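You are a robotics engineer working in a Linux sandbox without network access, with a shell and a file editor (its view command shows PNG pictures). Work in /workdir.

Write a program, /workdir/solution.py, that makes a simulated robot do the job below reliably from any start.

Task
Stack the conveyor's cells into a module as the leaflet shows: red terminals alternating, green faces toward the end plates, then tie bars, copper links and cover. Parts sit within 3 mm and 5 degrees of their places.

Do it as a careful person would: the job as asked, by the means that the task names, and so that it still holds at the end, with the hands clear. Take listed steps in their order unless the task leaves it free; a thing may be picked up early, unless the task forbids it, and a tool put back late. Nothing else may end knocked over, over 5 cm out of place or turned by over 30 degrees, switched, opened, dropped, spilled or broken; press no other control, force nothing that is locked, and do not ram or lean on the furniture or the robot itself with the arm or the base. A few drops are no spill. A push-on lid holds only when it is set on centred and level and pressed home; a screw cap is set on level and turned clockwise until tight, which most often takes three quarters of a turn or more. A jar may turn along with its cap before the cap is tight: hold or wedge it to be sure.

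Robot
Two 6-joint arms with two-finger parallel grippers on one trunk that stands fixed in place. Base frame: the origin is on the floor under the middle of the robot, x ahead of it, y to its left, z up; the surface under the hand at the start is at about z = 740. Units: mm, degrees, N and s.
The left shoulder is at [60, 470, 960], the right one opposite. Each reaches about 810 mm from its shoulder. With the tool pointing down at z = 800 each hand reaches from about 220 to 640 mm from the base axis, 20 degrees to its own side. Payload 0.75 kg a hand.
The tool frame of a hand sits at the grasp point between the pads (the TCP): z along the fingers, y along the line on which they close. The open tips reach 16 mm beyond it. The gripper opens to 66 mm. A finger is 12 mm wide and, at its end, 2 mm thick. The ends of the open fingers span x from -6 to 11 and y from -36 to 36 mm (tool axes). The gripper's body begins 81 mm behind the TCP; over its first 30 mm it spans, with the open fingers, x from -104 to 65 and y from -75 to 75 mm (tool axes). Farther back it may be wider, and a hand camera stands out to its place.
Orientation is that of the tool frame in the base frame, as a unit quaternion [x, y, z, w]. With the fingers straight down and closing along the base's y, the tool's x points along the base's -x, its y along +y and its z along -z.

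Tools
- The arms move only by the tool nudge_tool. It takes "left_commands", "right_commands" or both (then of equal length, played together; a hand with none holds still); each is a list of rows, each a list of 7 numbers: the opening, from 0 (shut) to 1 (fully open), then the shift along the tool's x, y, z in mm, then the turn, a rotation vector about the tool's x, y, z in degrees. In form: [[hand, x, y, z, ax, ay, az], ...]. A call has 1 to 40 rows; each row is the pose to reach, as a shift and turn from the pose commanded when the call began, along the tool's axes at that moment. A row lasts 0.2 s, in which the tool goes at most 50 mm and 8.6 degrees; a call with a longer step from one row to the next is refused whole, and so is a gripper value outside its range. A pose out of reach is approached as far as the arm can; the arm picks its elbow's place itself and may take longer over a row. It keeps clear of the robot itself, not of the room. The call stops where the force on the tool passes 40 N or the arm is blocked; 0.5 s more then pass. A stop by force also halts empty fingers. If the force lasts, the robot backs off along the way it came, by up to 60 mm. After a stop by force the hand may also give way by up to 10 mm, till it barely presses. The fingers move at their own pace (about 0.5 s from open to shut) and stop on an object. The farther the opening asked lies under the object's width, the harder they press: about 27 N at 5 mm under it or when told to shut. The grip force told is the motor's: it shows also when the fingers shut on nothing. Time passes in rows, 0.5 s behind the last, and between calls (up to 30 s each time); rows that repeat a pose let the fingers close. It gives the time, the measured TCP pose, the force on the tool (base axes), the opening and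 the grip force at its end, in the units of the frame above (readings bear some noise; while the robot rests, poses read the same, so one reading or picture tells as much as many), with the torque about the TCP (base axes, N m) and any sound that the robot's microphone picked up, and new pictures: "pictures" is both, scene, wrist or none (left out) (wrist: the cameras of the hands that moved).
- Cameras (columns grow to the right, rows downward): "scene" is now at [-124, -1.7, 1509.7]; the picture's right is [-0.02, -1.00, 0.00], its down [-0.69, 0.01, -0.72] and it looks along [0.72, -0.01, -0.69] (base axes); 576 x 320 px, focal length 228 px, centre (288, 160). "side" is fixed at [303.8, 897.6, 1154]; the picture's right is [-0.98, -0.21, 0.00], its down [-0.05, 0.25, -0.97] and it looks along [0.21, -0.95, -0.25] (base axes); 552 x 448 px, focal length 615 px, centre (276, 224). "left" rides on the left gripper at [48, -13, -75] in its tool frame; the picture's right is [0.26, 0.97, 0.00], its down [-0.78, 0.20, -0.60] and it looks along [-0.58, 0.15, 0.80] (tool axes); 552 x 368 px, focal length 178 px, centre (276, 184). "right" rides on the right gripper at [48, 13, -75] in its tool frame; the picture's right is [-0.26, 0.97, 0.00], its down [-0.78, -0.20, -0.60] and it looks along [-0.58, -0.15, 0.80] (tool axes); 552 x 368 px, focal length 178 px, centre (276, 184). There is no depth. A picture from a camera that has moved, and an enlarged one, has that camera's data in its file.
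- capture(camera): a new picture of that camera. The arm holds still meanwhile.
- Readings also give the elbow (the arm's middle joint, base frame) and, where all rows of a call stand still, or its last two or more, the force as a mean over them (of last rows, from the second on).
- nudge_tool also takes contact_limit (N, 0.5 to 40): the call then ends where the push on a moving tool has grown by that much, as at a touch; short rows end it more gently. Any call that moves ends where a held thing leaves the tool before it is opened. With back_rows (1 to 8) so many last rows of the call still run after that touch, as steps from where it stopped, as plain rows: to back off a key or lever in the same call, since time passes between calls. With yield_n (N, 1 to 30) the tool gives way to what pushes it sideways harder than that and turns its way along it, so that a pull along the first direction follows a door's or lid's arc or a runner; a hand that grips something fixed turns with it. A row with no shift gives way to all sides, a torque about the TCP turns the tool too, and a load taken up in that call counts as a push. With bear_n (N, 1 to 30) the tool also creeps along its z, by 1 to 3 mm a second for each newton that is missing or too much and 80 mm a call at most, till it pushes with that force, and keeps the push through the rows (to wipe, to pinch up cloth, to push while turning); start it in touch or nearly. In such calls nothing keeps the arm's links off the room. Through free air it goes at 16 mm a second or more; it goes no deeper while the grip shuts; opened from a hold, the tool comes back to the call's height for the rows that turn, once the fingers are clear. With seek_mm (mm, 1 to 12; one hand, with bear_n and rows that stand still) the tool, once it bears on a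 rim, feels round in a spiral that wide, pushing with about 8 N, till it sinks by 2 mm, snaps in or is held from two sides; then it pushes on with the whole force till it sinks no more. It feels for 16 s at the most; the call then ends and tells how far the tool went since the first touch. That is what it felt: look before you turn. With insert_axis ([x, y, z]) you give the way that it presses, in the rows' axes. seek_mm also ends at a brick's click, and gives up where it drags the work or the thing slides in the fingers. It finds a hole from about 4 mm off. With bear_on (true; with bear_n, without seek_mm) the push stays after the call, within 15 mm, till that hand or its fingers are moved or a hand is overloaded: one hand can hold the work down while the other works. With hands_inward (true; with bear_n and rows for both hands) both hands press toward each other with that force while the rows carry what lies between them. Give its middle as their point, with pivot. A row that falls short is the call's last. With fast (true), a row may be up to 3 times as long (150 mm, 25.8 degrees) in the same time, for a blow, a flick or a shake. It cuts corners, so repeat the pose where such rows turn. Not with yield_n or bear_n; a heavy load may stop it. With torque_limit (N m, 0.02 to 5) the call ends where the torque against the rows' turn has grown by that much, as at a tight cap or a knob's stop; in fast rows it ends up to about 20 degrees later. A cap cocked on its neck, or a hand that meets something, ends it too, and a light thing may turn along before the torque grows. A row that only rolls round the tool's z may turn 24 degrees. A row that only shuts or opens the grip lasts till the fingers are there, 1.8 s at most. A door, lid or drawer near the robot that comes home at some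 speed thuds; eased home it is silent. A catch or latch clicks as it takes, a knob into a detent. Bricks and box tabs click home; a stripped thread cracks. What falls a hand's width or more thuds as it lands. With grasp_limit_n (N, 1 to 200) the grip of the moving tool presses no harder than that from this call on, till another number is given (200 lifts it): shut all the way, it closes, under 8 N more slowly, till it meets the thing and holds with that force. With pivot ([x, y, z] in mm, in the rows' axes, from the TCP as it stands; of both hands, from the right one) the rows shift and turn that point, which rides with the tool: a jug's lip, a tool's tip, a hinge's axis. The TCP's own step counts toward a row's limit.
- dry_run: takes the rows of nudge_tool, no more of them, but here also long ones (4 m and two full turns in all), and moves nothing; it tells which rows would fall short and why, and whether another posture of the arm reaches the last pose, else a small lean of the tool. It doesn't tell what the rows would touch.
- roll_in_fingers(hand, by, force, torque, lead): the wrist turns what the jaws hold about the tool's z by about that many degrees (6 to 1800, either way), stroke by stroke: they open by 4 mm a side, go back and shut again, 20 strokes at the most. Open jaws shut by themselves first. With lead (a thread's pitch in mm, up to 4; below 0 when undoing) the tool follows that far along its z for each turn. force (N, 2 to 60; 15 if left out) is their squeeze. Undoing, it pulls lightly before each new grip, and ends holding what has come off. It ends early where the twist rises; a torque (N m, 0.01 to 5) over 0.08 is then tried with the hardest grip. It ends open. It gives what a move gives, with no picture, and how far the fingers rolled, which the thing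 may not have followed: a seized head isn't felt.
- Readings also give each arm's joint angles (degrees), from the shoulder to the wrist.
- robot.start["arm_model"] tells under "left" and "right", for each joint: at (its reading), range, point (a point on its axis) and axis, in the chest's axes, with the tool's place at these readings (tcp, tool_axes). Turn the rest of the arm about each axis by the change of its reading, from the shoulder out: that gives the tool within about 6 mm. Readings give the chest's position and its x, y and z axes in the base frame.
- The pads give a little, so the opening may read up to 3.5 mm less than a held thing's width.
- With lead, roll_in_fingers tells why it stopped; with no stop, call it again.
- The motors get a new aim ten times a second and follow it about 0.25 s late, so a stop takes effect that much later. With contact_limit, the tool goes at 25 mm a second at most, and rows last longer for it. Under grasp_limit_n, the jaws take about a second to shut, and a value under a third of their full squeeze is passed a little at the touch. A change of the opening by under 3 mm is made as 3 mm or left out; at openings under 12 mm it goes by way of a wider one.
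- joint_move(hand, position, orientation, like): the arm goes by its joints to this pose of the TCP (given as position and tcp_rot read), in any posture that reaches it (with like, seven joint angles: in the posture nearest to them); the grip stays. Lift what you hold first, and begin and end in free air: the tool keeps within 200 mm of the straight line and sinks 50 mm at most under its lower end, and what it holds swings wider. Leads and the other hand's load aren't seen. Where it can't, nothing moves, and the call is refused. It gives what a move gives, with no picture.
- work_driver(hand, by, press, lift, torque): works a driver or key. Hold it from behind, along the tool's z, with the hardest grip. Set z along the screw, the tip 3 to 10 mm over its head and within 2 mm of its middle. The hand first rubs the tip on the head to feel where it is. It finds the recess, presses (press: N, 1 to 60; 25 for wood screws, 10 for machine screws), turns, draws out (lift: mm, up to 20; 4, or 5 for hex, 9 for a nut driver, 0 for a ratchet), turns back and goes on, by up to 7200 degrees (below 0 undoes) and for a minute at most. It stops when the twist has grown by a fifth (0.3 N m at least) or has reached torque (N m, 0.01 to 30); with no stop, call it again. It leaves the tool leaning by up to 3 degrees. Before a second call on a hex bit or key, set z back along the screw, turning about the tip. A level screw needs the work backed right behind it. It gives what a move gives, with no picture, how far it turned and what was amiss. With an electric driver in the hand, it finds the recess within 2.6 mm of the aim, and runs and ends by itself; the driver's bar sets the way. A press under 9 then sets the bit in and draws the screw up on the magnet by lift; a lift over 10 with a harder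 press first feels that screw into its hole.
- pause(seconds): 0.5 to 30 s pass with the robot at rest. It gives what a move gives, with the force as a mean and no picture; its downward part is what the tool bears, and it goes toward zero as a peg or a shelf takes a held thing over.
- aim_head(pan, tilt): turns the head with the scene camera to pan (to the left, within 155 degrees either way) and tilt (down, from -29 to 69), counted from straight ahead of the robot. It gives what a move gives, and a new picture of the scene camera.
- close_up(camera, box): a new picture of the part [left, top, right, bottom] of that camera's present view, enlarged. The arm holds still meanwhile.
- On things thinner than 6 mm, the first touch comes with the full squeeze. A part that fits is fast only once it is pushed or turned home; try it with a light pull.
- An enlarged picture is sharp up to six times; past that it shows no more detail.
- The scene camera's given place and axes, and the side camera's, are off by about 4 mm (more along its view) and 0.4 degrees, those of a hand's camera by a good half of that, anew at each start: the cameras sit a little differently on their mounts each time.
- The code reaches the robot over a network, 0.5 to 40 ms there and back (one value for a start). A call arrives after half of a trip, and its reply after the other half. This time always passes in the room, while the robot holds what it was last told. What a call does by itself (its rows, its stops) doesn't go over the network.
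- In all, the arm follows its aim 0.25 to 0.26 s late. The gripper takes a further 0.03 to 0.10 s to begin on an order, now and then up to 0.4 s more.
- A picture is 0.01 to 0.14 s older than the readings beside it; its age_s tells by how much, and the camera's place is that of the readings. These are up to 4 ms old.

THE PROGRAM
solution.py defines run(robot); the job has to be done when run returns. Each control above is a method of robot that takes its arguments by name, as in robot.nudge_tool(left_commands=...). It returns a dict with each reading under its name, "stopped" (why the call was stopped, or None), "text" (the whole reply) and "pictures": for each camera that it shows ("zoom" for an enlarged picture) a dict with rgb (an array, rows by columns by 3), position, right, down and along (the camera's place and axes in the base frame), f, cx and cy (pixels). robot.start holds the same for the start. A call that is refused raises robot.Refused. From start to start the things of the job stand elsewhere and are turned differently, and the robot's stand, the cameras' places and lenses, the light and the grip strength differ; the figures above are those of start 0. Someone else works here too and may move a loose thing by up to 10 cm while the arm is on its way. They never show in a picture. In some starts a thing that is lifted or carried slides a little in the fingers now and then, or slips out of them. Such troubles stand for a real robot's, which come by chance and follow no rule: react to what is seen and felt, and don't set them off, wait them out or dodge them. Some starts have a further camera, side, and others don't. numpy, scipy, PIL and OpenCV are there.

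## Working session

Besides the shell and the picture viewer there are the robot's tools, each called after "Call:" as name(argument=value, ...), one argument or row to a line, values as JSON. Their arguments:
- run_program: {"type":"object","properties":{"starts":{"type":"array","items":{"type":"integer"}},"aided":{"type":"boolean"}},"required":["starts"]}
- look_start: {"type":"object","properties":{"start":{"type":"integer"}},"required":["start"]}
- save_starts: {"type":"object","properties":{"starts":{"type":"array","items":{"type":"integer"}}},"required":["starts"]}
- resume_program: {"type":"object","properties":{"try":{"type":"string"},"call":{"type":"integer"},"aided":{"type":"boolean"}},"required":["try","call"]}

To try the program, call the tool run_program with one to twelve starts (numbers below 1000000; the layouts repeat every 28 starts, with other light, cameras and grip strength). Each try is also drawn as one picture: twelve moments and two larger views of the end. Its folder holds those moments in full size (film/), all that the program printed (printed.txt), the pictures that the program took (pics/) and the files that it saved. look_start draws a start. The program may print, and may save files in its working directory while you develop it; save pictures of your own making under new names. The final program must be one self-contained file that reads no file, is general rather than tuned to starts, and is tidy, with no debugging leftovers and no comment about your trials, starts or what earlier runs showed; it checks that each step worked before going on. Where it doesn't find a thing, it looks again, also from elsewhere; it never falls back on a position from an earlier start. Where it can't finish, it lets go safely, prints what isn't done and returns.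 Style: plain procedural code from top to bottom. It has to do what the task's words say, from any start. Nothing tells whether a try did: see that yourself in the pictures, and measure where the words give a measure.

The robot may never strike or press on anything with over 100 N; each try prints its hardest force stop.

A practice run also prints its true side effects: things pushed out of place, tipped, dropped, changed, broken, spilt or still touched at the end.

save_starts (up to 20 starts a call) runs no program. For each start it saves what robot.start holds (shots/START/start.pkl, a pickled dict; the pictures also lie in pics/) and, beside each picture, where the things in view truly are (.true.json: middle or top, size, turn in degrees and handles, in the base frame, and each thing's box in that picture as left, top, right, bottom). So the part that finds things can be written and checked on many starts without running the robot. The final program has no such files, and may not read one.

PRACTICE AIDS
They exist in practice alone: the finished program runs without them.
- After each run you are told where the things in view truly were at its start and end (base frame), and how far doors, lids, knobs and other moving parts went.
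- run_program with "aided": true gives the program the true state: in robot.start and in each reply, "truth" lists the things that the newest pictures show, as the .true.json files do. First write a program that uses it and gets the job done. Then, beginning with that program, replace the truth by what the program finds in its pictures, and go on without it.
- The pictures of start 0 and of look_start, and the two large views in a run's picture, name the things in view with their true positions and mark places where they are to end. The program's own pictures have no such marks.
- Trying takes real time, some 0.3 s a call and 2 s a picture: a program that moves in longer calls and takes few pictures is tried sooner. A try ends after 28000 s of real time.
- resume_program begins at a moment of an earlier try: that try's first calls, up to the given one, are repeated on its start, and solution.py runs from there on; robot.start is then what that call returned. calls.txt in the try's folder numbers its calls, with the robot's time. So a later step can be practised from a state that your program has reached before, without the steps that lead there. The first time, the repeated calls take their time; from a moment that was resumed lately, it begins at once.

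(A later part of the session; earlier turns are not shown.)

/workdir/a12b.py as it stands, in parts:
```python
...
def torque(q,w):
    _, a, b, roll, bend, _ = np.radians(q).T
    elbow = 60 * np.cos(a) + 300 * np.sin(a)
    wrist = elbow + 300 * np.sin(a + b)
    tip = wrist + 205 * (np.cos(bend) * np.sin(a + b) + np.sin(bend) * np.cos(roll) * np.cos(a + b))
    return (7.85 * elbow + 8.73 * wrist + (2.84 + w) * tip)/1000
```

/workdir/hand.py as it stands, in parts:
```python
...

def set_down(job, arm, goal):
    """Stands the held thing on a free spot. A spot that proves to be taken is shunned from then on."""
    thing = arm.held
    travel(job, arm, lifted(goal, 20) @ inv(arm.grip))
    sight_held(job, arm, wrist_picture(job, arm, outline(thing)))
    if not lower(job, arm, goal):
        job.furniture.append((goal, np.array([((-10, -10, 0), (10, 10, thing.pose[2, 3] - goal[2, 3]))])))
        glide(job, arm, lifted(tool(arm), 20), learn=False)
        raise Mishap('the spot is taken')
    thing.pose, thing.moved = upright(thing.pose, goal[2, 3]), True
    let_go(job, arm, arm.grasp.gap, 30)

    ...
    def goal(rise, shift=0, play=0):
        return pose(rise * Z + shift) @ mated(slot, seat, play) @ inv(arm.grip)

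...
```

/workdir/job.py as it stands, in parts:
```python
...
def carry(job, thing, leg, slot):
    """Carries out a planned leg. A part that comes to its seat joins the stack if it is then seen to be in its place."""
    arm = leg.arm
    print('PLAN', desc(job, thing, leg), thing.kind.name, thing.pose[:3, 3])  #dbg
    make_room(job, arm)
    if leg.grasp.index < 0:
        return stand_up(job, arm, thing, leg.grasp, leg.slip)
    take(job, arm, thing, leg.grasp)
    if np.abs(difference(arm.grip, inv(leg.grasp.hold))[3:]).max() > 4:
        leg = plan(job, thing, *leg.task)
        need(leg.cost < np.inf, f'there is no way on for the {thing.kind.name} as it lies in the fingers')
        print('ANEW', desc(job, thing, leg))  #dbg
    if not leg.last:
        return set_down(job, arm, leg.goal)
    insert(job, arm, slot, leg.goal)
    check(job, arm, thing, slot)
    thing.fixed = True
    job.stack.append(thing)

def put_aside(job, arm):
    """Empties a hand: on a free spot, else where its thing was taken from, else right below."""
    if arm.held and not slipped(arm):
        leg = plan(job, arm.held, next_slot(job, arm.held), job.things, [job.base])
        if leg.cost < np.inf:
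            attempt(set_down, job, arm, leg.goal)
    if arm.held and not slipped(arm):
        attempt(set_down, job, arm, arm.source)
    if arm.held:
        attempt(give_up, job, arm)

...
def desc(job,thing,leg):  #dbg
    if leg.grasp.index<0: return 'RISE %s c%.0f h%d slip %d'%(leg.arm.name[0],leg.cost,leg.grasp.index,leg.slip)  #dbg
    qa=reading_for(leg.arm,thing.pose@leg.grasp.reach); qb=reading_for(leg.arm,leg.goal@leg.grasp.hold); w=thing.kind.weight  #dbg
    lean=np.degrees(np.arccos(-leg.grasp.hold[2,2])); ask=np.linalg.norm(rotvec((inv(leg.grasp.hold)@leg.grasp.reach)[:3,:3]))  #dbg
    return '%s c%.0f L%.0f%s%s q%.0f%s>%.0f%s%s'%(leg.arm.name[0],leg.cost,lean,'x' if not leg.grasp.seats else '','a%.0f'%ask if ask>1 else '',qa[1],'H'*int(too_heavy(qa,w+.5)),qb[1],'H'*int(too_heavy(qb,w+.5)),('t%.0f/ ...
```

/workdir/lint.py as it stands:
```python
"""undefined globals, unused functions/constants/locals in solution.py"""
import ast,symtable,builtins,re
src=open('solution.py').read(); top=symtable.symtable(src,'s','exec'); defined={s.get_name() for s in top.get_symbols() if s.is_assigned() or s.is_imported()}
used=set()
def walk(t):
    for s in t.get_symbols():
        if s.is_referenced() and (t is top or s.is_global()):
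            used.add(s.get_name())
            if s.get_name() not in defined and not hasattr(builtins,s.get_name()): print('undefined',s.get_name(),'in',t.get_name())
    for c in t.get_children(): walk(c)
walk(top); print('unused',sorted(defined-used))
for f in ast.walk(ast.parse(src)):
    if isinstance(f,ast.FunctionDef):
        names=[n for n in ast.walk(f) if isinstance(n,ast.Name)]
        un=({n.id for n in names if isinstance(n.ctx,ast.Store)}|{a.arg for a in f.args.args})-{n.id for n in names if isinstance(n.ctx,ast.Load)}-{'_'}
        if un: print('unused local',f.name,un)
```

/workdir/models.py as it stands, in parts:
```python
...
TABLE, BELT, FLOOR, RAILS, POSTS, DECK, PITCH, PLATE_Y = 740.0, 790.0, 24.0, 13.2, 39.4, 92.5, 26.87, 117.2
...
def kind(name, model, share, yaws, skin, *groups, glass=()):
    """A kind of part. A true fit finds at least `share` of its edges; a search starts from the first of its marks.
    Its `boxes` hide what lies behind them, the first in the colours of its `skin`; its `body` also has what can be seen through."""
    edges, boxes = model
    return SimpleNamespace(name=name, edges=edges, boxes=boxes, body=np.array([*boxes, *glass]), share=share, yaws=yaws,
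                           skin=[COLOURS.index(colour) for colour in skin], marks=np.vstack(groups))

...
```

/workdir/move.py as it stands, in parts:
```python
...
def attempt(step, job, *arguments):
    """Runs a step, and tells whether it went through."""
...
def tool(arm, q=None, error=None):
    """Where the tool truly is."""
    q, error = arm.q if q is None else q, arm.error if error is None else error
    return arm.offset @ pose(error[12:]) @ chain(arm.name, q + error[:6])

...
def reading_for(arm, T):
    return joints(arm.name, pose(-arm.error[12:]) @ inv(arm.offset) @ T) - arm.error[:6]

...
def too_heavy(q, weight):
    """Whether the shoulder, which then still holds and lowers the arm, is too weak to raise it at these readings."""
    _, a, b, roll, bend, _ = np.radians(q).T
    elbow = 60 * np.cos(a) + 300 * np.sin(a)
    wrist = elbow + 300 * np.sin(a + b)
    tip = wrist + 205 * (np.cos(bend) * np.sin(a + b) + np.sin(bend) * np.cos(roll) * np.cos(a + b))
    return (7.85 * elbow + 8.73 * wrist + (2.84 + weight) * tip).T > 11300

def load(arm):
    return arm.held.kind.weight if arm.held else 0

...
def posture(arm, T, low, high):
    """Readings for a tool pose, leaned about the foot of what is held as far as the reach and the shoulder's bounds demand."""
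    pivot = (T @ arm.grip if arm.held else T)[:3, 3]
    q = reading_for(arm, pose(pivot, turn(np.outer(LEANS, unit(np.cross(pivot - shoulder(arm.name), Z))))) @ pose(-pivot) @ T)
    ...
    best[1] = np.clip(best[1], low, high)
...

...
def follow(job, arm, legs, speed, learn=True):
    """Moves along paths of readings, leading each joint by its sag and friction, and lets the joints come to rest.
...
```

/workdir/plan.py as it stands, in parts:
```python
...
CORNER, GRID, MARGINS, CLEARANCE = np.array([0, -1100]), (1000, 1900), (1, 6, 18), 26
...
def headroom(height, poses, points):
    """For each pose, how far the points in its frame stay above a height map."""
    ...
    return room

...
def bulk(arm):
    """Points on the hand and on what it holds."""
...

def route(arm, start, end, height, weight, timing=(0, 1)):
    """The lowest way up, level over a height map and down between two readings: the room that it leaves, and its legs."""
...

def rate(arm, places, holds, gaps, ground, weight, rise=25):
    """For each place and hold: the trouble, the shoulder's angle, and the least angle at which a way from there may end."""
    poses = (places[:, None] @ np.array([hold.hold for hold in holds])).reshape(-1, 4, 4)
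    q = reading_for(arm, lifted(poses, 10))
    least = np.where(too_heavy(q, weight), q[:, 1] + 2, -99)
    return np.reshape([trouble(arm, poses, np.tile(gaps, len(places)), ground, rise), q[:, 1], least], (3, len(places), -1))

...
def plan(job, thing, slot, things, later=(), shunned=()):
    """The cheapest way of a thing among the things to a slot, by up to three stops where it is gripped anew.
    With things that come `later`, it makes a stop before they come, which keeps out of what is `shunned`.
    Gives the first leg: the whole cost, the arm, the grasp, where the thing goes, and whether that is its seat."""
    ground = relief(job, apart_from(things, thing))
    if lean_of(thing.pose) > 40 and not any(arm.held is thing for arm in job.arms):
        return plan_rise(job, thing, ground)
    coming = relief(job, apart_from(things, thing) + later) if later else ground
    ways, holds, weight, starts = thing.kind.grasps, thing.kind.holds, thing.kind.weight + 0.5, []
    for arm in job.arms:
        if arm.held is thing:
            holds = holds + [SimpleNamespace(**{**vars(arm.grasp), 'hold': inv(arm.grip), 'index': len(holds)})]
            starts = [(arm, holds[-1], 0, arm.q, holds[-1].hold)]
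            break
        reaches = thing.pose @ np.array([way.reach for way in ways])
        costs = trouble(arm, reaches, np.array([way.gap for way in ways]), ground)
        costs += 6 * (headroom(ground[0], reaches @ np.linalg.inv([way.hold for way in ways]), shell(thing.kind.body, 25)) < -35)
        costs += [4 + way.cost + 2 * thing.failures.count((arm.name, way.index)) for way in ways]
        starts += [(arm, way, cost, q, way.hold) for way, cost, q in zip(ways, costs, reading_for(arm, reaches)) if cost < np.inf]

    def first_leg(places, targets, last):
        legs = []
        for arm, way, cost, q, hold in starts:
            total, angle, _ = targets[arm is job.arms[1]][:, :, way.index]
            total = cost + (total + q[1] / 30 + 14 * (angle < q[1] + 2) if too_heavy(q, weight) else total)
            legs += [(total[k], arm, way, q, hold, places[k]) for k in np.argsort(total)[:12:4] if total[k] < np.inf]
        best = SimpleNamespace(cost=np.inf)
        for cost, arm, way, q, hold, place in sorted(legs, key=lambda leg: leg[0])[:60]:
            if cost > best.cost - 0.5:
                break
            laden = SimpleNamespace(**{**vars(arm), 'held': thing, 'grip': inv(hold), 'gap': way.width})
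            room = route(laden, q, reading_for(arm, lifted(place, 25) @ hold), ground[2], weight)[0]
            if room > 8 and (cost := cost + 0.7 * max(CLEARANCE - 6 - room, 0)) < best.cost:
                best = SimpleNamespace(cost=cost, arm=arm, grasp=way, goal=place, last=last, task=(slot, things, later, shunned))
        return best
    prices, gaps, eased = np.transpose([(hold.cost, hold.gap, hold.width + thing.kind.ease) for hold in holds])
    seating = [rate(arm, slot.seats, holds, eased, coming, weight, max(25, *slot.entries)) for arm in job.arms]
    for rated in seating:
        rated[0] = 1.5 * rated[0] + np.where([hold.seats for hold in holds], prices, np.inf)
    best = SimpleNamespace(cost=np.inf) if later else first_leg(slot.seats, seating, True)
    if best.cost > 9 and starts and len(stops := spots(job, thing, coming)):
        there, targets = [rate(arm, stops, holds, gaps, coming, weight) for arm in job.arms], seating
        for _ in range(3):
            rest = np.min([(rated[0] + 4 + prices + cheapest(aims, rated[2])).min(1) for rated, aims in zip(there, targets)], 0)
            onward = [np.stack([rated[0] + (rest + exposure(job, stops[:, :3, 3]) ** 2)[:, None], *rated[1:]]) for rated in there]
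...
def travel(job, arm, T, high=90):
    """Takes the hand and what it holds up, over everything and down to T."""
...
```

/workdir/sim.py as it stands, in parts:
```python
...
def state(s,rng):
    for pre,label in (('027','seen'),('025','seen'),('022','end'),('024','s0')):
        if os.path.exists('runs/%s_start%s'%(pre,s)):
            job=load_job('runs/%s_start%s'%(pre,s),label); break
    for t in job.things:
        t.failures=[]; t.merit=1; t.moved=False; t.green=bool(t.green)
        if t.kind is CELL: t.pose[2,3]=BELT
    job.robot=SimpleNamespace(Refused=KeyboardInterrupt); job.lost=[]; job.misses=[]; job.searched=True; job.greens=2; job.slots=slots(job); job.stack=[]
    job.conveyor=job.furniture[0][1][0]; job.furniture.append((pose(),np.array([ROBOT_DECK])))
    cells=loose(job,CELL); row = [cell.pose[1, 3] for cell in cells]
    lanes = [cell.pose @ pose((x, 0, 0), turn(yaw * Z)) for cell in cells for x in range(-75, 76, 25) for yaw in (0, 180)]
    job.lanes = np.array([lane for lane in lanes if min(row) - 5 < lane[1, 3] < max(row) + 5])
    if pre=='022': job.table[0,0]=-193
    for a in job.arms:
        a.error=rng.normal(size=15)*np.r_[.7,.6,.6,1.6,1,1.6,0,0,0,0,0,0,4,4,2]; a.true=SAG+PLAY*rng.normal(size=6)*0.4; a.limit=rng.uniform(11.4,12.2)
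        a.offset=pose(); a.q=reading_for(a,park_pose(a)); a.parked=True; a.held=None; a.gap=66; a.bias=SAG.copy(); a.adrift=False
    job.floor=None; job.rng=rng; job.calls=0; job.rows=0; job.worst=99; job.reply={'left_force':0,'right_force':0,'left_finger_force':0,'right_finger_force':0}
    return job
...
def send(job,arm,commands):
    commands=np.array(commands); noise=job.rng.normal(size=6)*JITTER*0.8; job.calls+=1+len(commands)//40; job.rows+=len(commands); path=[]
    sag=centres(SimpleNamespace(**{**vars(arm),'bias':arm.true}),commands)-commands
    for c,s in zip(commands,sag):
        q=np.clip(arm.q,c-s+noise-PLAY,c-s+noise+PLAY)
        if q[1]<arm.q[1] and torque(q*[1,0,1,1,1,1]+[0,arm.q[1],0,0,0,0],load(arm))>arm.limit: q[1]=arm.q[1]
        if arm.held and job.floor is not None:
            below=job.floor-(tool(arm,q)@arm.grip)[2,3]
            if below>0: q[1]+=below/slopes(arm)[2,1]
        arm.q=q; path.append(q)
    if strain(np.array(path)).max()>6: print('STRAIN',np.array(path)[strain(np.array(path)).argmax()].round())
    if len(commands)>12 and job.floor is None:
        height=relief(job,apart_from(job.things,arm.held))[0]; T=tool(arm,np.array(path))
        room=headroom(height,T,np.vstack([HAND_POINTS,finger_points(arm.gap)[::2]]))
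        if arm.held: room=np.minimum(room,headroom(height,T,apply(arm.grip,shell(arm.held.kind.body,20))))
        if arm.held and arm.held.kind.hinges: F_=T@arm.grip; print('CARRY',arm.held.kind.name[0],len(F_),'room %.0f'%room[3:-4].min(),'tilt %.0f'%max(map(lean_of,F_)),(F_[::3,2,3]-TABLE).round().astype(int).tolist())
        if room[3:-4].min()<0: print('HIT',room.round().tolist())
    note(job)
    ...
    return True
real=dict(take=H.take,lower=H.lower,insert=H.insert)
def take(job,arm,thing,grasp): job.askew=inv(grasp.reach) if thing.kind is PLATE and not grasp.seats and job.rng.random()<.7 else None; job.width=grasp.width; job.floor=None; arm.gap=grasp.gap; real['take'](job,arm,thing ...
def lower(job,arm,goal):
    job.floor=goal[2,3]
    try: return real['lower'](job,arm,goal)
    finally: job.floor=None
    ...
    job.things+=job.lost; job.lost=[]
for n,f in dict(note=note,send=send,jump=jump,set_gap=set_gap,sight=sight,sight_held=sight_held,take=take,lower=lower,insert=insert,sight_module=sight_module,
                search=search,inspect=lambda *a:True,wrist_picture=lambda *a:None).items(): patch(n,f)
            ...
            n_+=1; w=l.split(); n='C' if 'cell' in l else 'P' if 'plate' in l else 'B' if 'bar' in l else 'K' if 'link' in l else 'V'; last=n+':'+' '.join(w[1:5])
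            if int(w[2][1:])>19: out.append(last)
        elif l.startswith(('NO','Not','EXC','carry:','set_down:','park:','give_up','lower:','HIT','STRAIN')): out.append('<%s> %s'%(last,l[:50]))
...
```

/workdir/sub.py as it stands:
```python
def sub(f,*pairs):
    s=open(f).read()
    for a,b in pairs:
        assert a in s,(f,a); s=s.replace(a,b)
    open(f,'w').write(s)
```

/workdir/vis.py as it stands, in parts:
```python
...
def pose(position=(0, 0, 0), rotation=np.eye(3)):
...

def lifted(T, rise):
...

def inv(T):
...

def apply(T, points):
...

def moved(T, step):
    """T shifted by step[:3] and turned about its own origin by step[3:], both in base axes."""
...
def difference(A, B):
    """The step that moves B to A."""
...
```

```bash
cd /workdir && python3 - <<'E'
from sub import sub
s=open('plan.py').read()
a=s.index("    def first_leg(places, targets, last):"); b=s.index("    prices, gaps, eased =")
s=s[:a]+'''    def first_leg(places, targets, last):
        along, across, up = np.abs(apply(inv(source), places[:, :3, 3])).T
        drags = np.where((along < 260) & (across < (6 if source[2, 3] > BELT - 5 else 120)) & (up < 3) & (not last), 3 + across / 30, np.inf)
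        legs, best = [], SimpleNamespace(cost=np.inf)
        for arm, way, cost, q, hold in starts:
            total, angle, _ = targets[arm is job.arms[1]][:, :, way.index]
            extras = [0]
            if too_heavy(q, weight):
                in_line = places[:, :3, 0] @ (source @ way.reach @ inv(hold))[:3, 0] > 0.9
                extras = q[1] / 30 + 14 * (angle < q[1] + 2), np.where(in_line, drags, np.inf)
            for dragged, costs in enumerate(cost + total + extra for extra in extras):
                legs += [(costs[k], arm, way, q, hold, places[k], dragged) for k in np.argsort(costs)[:12:4] if costs[k] < np.inf]
        for cost, arm, way, q, hold, place, dragged in sorted(legs, key=lambda leg: leg[0])[:80]:
            if cost > best.cost - 0.5:
                break
            laden = SimpleNamespace(**{**vars(arm), 'held': thing, 'grip': inv(hold), 'gap': way.width})
            if dragged:
                room = CLEARANCE * free_slide(laden, slide(laden, q, place), place[2, 3], ground[1])
            else:
                room = route(laden, q, reading_for(arm, lifted(place, 25) @ hold), ground[2], weight)[0]
            if room > 8 and (cost := cost + 0.7 * max(CLEARANCE - 6 - room, 0)) < best.cost:
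                best = SimpleNamespace(cost=cost, arm=arm, grasp=way, goal=place, last=last, dragged=dragged, task=(slot, things, later, shunned))
        return best
'''+s[b:]
open('plan.py','w').write(s)
sub('plan.py',
('''def rate(arm, places''','''def slide(arm, start, goal):
    """Readings on which the held thing is drawn to a goal just over what it stands on. Where the shoulder is too weak for that,
    the thing touches down and so relieves it."""
    A = tool(arm, start)
    step = difference(lifted(goal, 10) @ inv(arm.grip), A)
    return np.array([posture(arm, moved(A, share * step), -90, 90) for share in np.linspace(0, 1, int(np.linalg.norm(step[:3]) / 12) + 3)])

def free_slide(arm, path, level, height):
    """Whether the held thing stays upright on a path, and would meet nothing there that is higher than a lane's rails."""
    poses = tool(arm, path[2:])
    feet = poses @ arm.grip
    return feet[:, 2, 2].min() > 0.997 and headroom(height, pose(np.outer(level + 9 - feet[:, 2, 3], Z)) @ poses, bulk(arm)).min() > 0

def rate(arm, places'''),
("ways, holds, weight, starts = thing.kind.grasps, thing.kind.holds, thing.kind.weight + 0.5, []","ways, holds, weight, source, starts = thing.kind.grasps, thing.kind.holds, thing.kind.weight + 0.5, thing.pose, []"),
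("            starts = [(arm, holds[-1], 0, arm.q, holds[-1].hold)]","            source, starts = arm.source, [(arm, holds[-1], 0, arm.q, holds[-1].hold)]"))
sub('hand.py',
('''def set_down(job, arm, goal):''','''def set_down(job, arm, goal, dragged=False):'''),
('''    travel(job, arm, lifted(goal, 20) @ inv(arm.grip))
    sight_held''','''    if dragged:
        follow(job, arm, [slide(arm, arm.q, goal)], 50, learn=False)
        print('  slid', difference(thing.pose, goal), job.reply[arm.name + '_force'])  #dbg
    else:
        travel(job, arm, lifted(goal, 20) @ inv(arm.grip))
    sight_held'''))
sub('job.py',("return set_down(job, arm, leg.goal)","return set_down(job, arm, leg.goal, leg.dragged)"),
("        if leg.cost < np.inf:\n            attempt(set_down, job, arm, leg.goal)","        if leg.cost < np.inf and not leg.dragged:\n            attempt(set_down, job, arm, leg.goal)"),
("'%s c%.0f L%.0f%s%s q","'%s c%.0f '%(leg.arm.name[0],leg.cost)+'DRAG'*leg.dragged+'L%.0f%s%s q"),
("%s'%(leg.arm.name[0],leg.cost,lean,","%s'%(lean,"))
sub('sim.py',("torque(q*[1,0,1,1,1,1]+[0,arm.q[1],0,0,0,0],load(arm))>arm.limit:","torque(q*[1,0,1,1,1,1]+[0,arm.q[1],0,0,0,0],load(arm))>arm.limit and not job.sliding:"),
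("job.floor=None; job.rng=rng","job.floor=None; job.sliding=False; job.rng=rng"),
("real=dict(take=H.take,","real=dict(set_down=H.set_down,take=H.take,"),
("def lower(job,arm,goal):\n    job.floor=goal[2,3]","def set_down(job,arm,goal,dragged=False):\n    job.sliding=dragged; real['set_down'](job,arm,goal,dragged)\ndef lower(job,arm,goal):\n    job.floor=goal[2,3]; job.sliding=False"),
("dict(note=note,","dict(set_down=set_down,note=note,"),
("if int(w[2][1:])>19: out","if int(w[2][1:])>19 or 'DRAG' in l: out"))
E
python3 lint.py | tail -4; (python3 sim.py 4:1 4:2 8:1 8:2 > tmp/s1.txt 2>&1 &) ; python3 sim.py 12:2 13:2 18:2 21:1 | cut -c1-600; sleep 12; cut -c1-600 tmp/s1.txt
```

```text
unused []
unused local go_on {'room'}
unused local persistent_id {'s'}
unused local persistent_load {'s'}
** 12:2 16s 7 legs 13 calls 235 <C:r c8 L15a5 q46H>54Ht11/42> NO PLAN cell [599.35  18.83 790.  ] | <C:r c8 L15a5 q46H>54Ht11/42> Not done, as these parts are missing: cell, cell, 
** 13:2 32s 20 legs 26 calls 487 P:r c30 L60xa10 q58H>64H(126,-522,0) | <P:r c30 L60xa10 q58H>64H(126,-522,0)> carry: there is no way on for the end plate as it  | <C:l c9 L30 q22>58Ht8/40> HIT [14.0, 25.0, 25.0, 25.0, 25.0, 25.0, 25.0, 25.
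** 18:2 13s 9 legs 17 calls 326 <C:l c10 L37 q41>59Ht11/41> NO PLAN end plate [594.78 -86.16 740.  ] | <C:l c10 L37 q41>59Ht11/41> Not done, as these parts are missing: end plate, t
** 21:1 18s 20 legs 29 calls 490 P:r c42 L60xa20 q59H>62(61,-511,0) | <P:r c42 L60xa20 q59H>62(61,-511,0)> carry: there is no way on for the end plate as it  | P:r c19 DRAGL45a10 q60H>35(141,-151,0)
** 4:1 36s 20 legs 28 calls 507 K:r c21 L8 q35>50(121,-251,0) | P:l c44 L60xa10 q51H>56H(-139,-41,0) | <P:l c44 L60xa10 q51H>56H(-139,-41,0)> carry: there is no way on for the end plate as it  | P:l c42 L60xa10 q51H>56H(-139,-41,0)
** 4:2 32s 20 legs 28 calls 585 K:l c20 L8 q55>37(-159,139,0) | P:l c55 L53xa20 q50H>43(-139,19,0) | <P:l c55 L53xa20 q50H>43(-139,19,0)> carry: there is no way on for the end plate as it  | P:l c45 L53xa10 q53H>43(-139,19,0) | <P:l c45 L53xa10 q53H>43(-139,19,0)> carry: there is no free way for the hand | P:l c49 L60xa10 q52H>45(-139,19,0) | <P:l c49 L60xa10 q52H>45(-139,19,0)> carry: there is no way on for the end plate as it  | P:l c47 L53xa10 q53H>43(-139,19,0)
** 8:1 13s 20 legs 30 calls 572 P:r c20 L52xa10 q56H>61H(122,-227,0) | <P:r c20 L52xa10 q56H>61H(122,-227,0)> carry: there is no way on for the end plate as it  | P:r c22 L52xa10 q56H>61H(122,-227,0) | <P:r c22 L52xa10 q56H>61H(122,-227,0)> carry: there is no way on for the end plate as it  | P:r c24 L52xa10 q55H>61H(122,-227,0)
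```

```bash
cd /workdir && ls && wc -l vis.py models.py arm.py see.py move.py plan.py hand.py find.py job.py && cat mk
```

```text
a.py
a1.py
a10.py
a11.py
a12.py
a12b.py
a13.py
a14.py
a15.py
a16.py
a17.py
a18.py
a19.py
a2.py
a20.py
a21.py
a22.py
a23.py
a24.py
a25.py
a26.py
a27.py
a28.py
a29.py
a3.py
a30.py
a31.py
a32.py
a33.py
a34.py
a35.py
a4.py
a5.py
a6.py
a7.py
a8.py
a9.py
arm.py
ba0.py
ba1.py
bak5
bak7
bak8
bak9
build.py
cal1.py
cal2.py
dev.py
dry.py
exp_a.py
exp_b.py
exp_c.py
exp_d.py
exp_e.py
exp_f.py
fake.py
find.py
g2.py
g_base.py
g_cell.py
g_parts.py
hand.py
harness.py
job.py
kin.py
lint.py
mk
models.py
mont.py
move.py
offline.py
pics
plan.py
plot.py
runs
see.py
shots
sim.py
sim_plan.py
simall.sh
sm.sh
solution.py
start0
sub.py
t1.py
t2.py
tmp
top.py
util.py
vis.py
  244 vis.py
  114 models.py
   54 arm.py
  110 see.py
  255 move.py
  317 plan.py
  276 hand.py
  141 find.py
  200 job.py
 1711 total
#!/bin/sh
python3 build.py "$@" vis.py models.py arm.py see.py move.py plan.py hand.py find.py job.py
```

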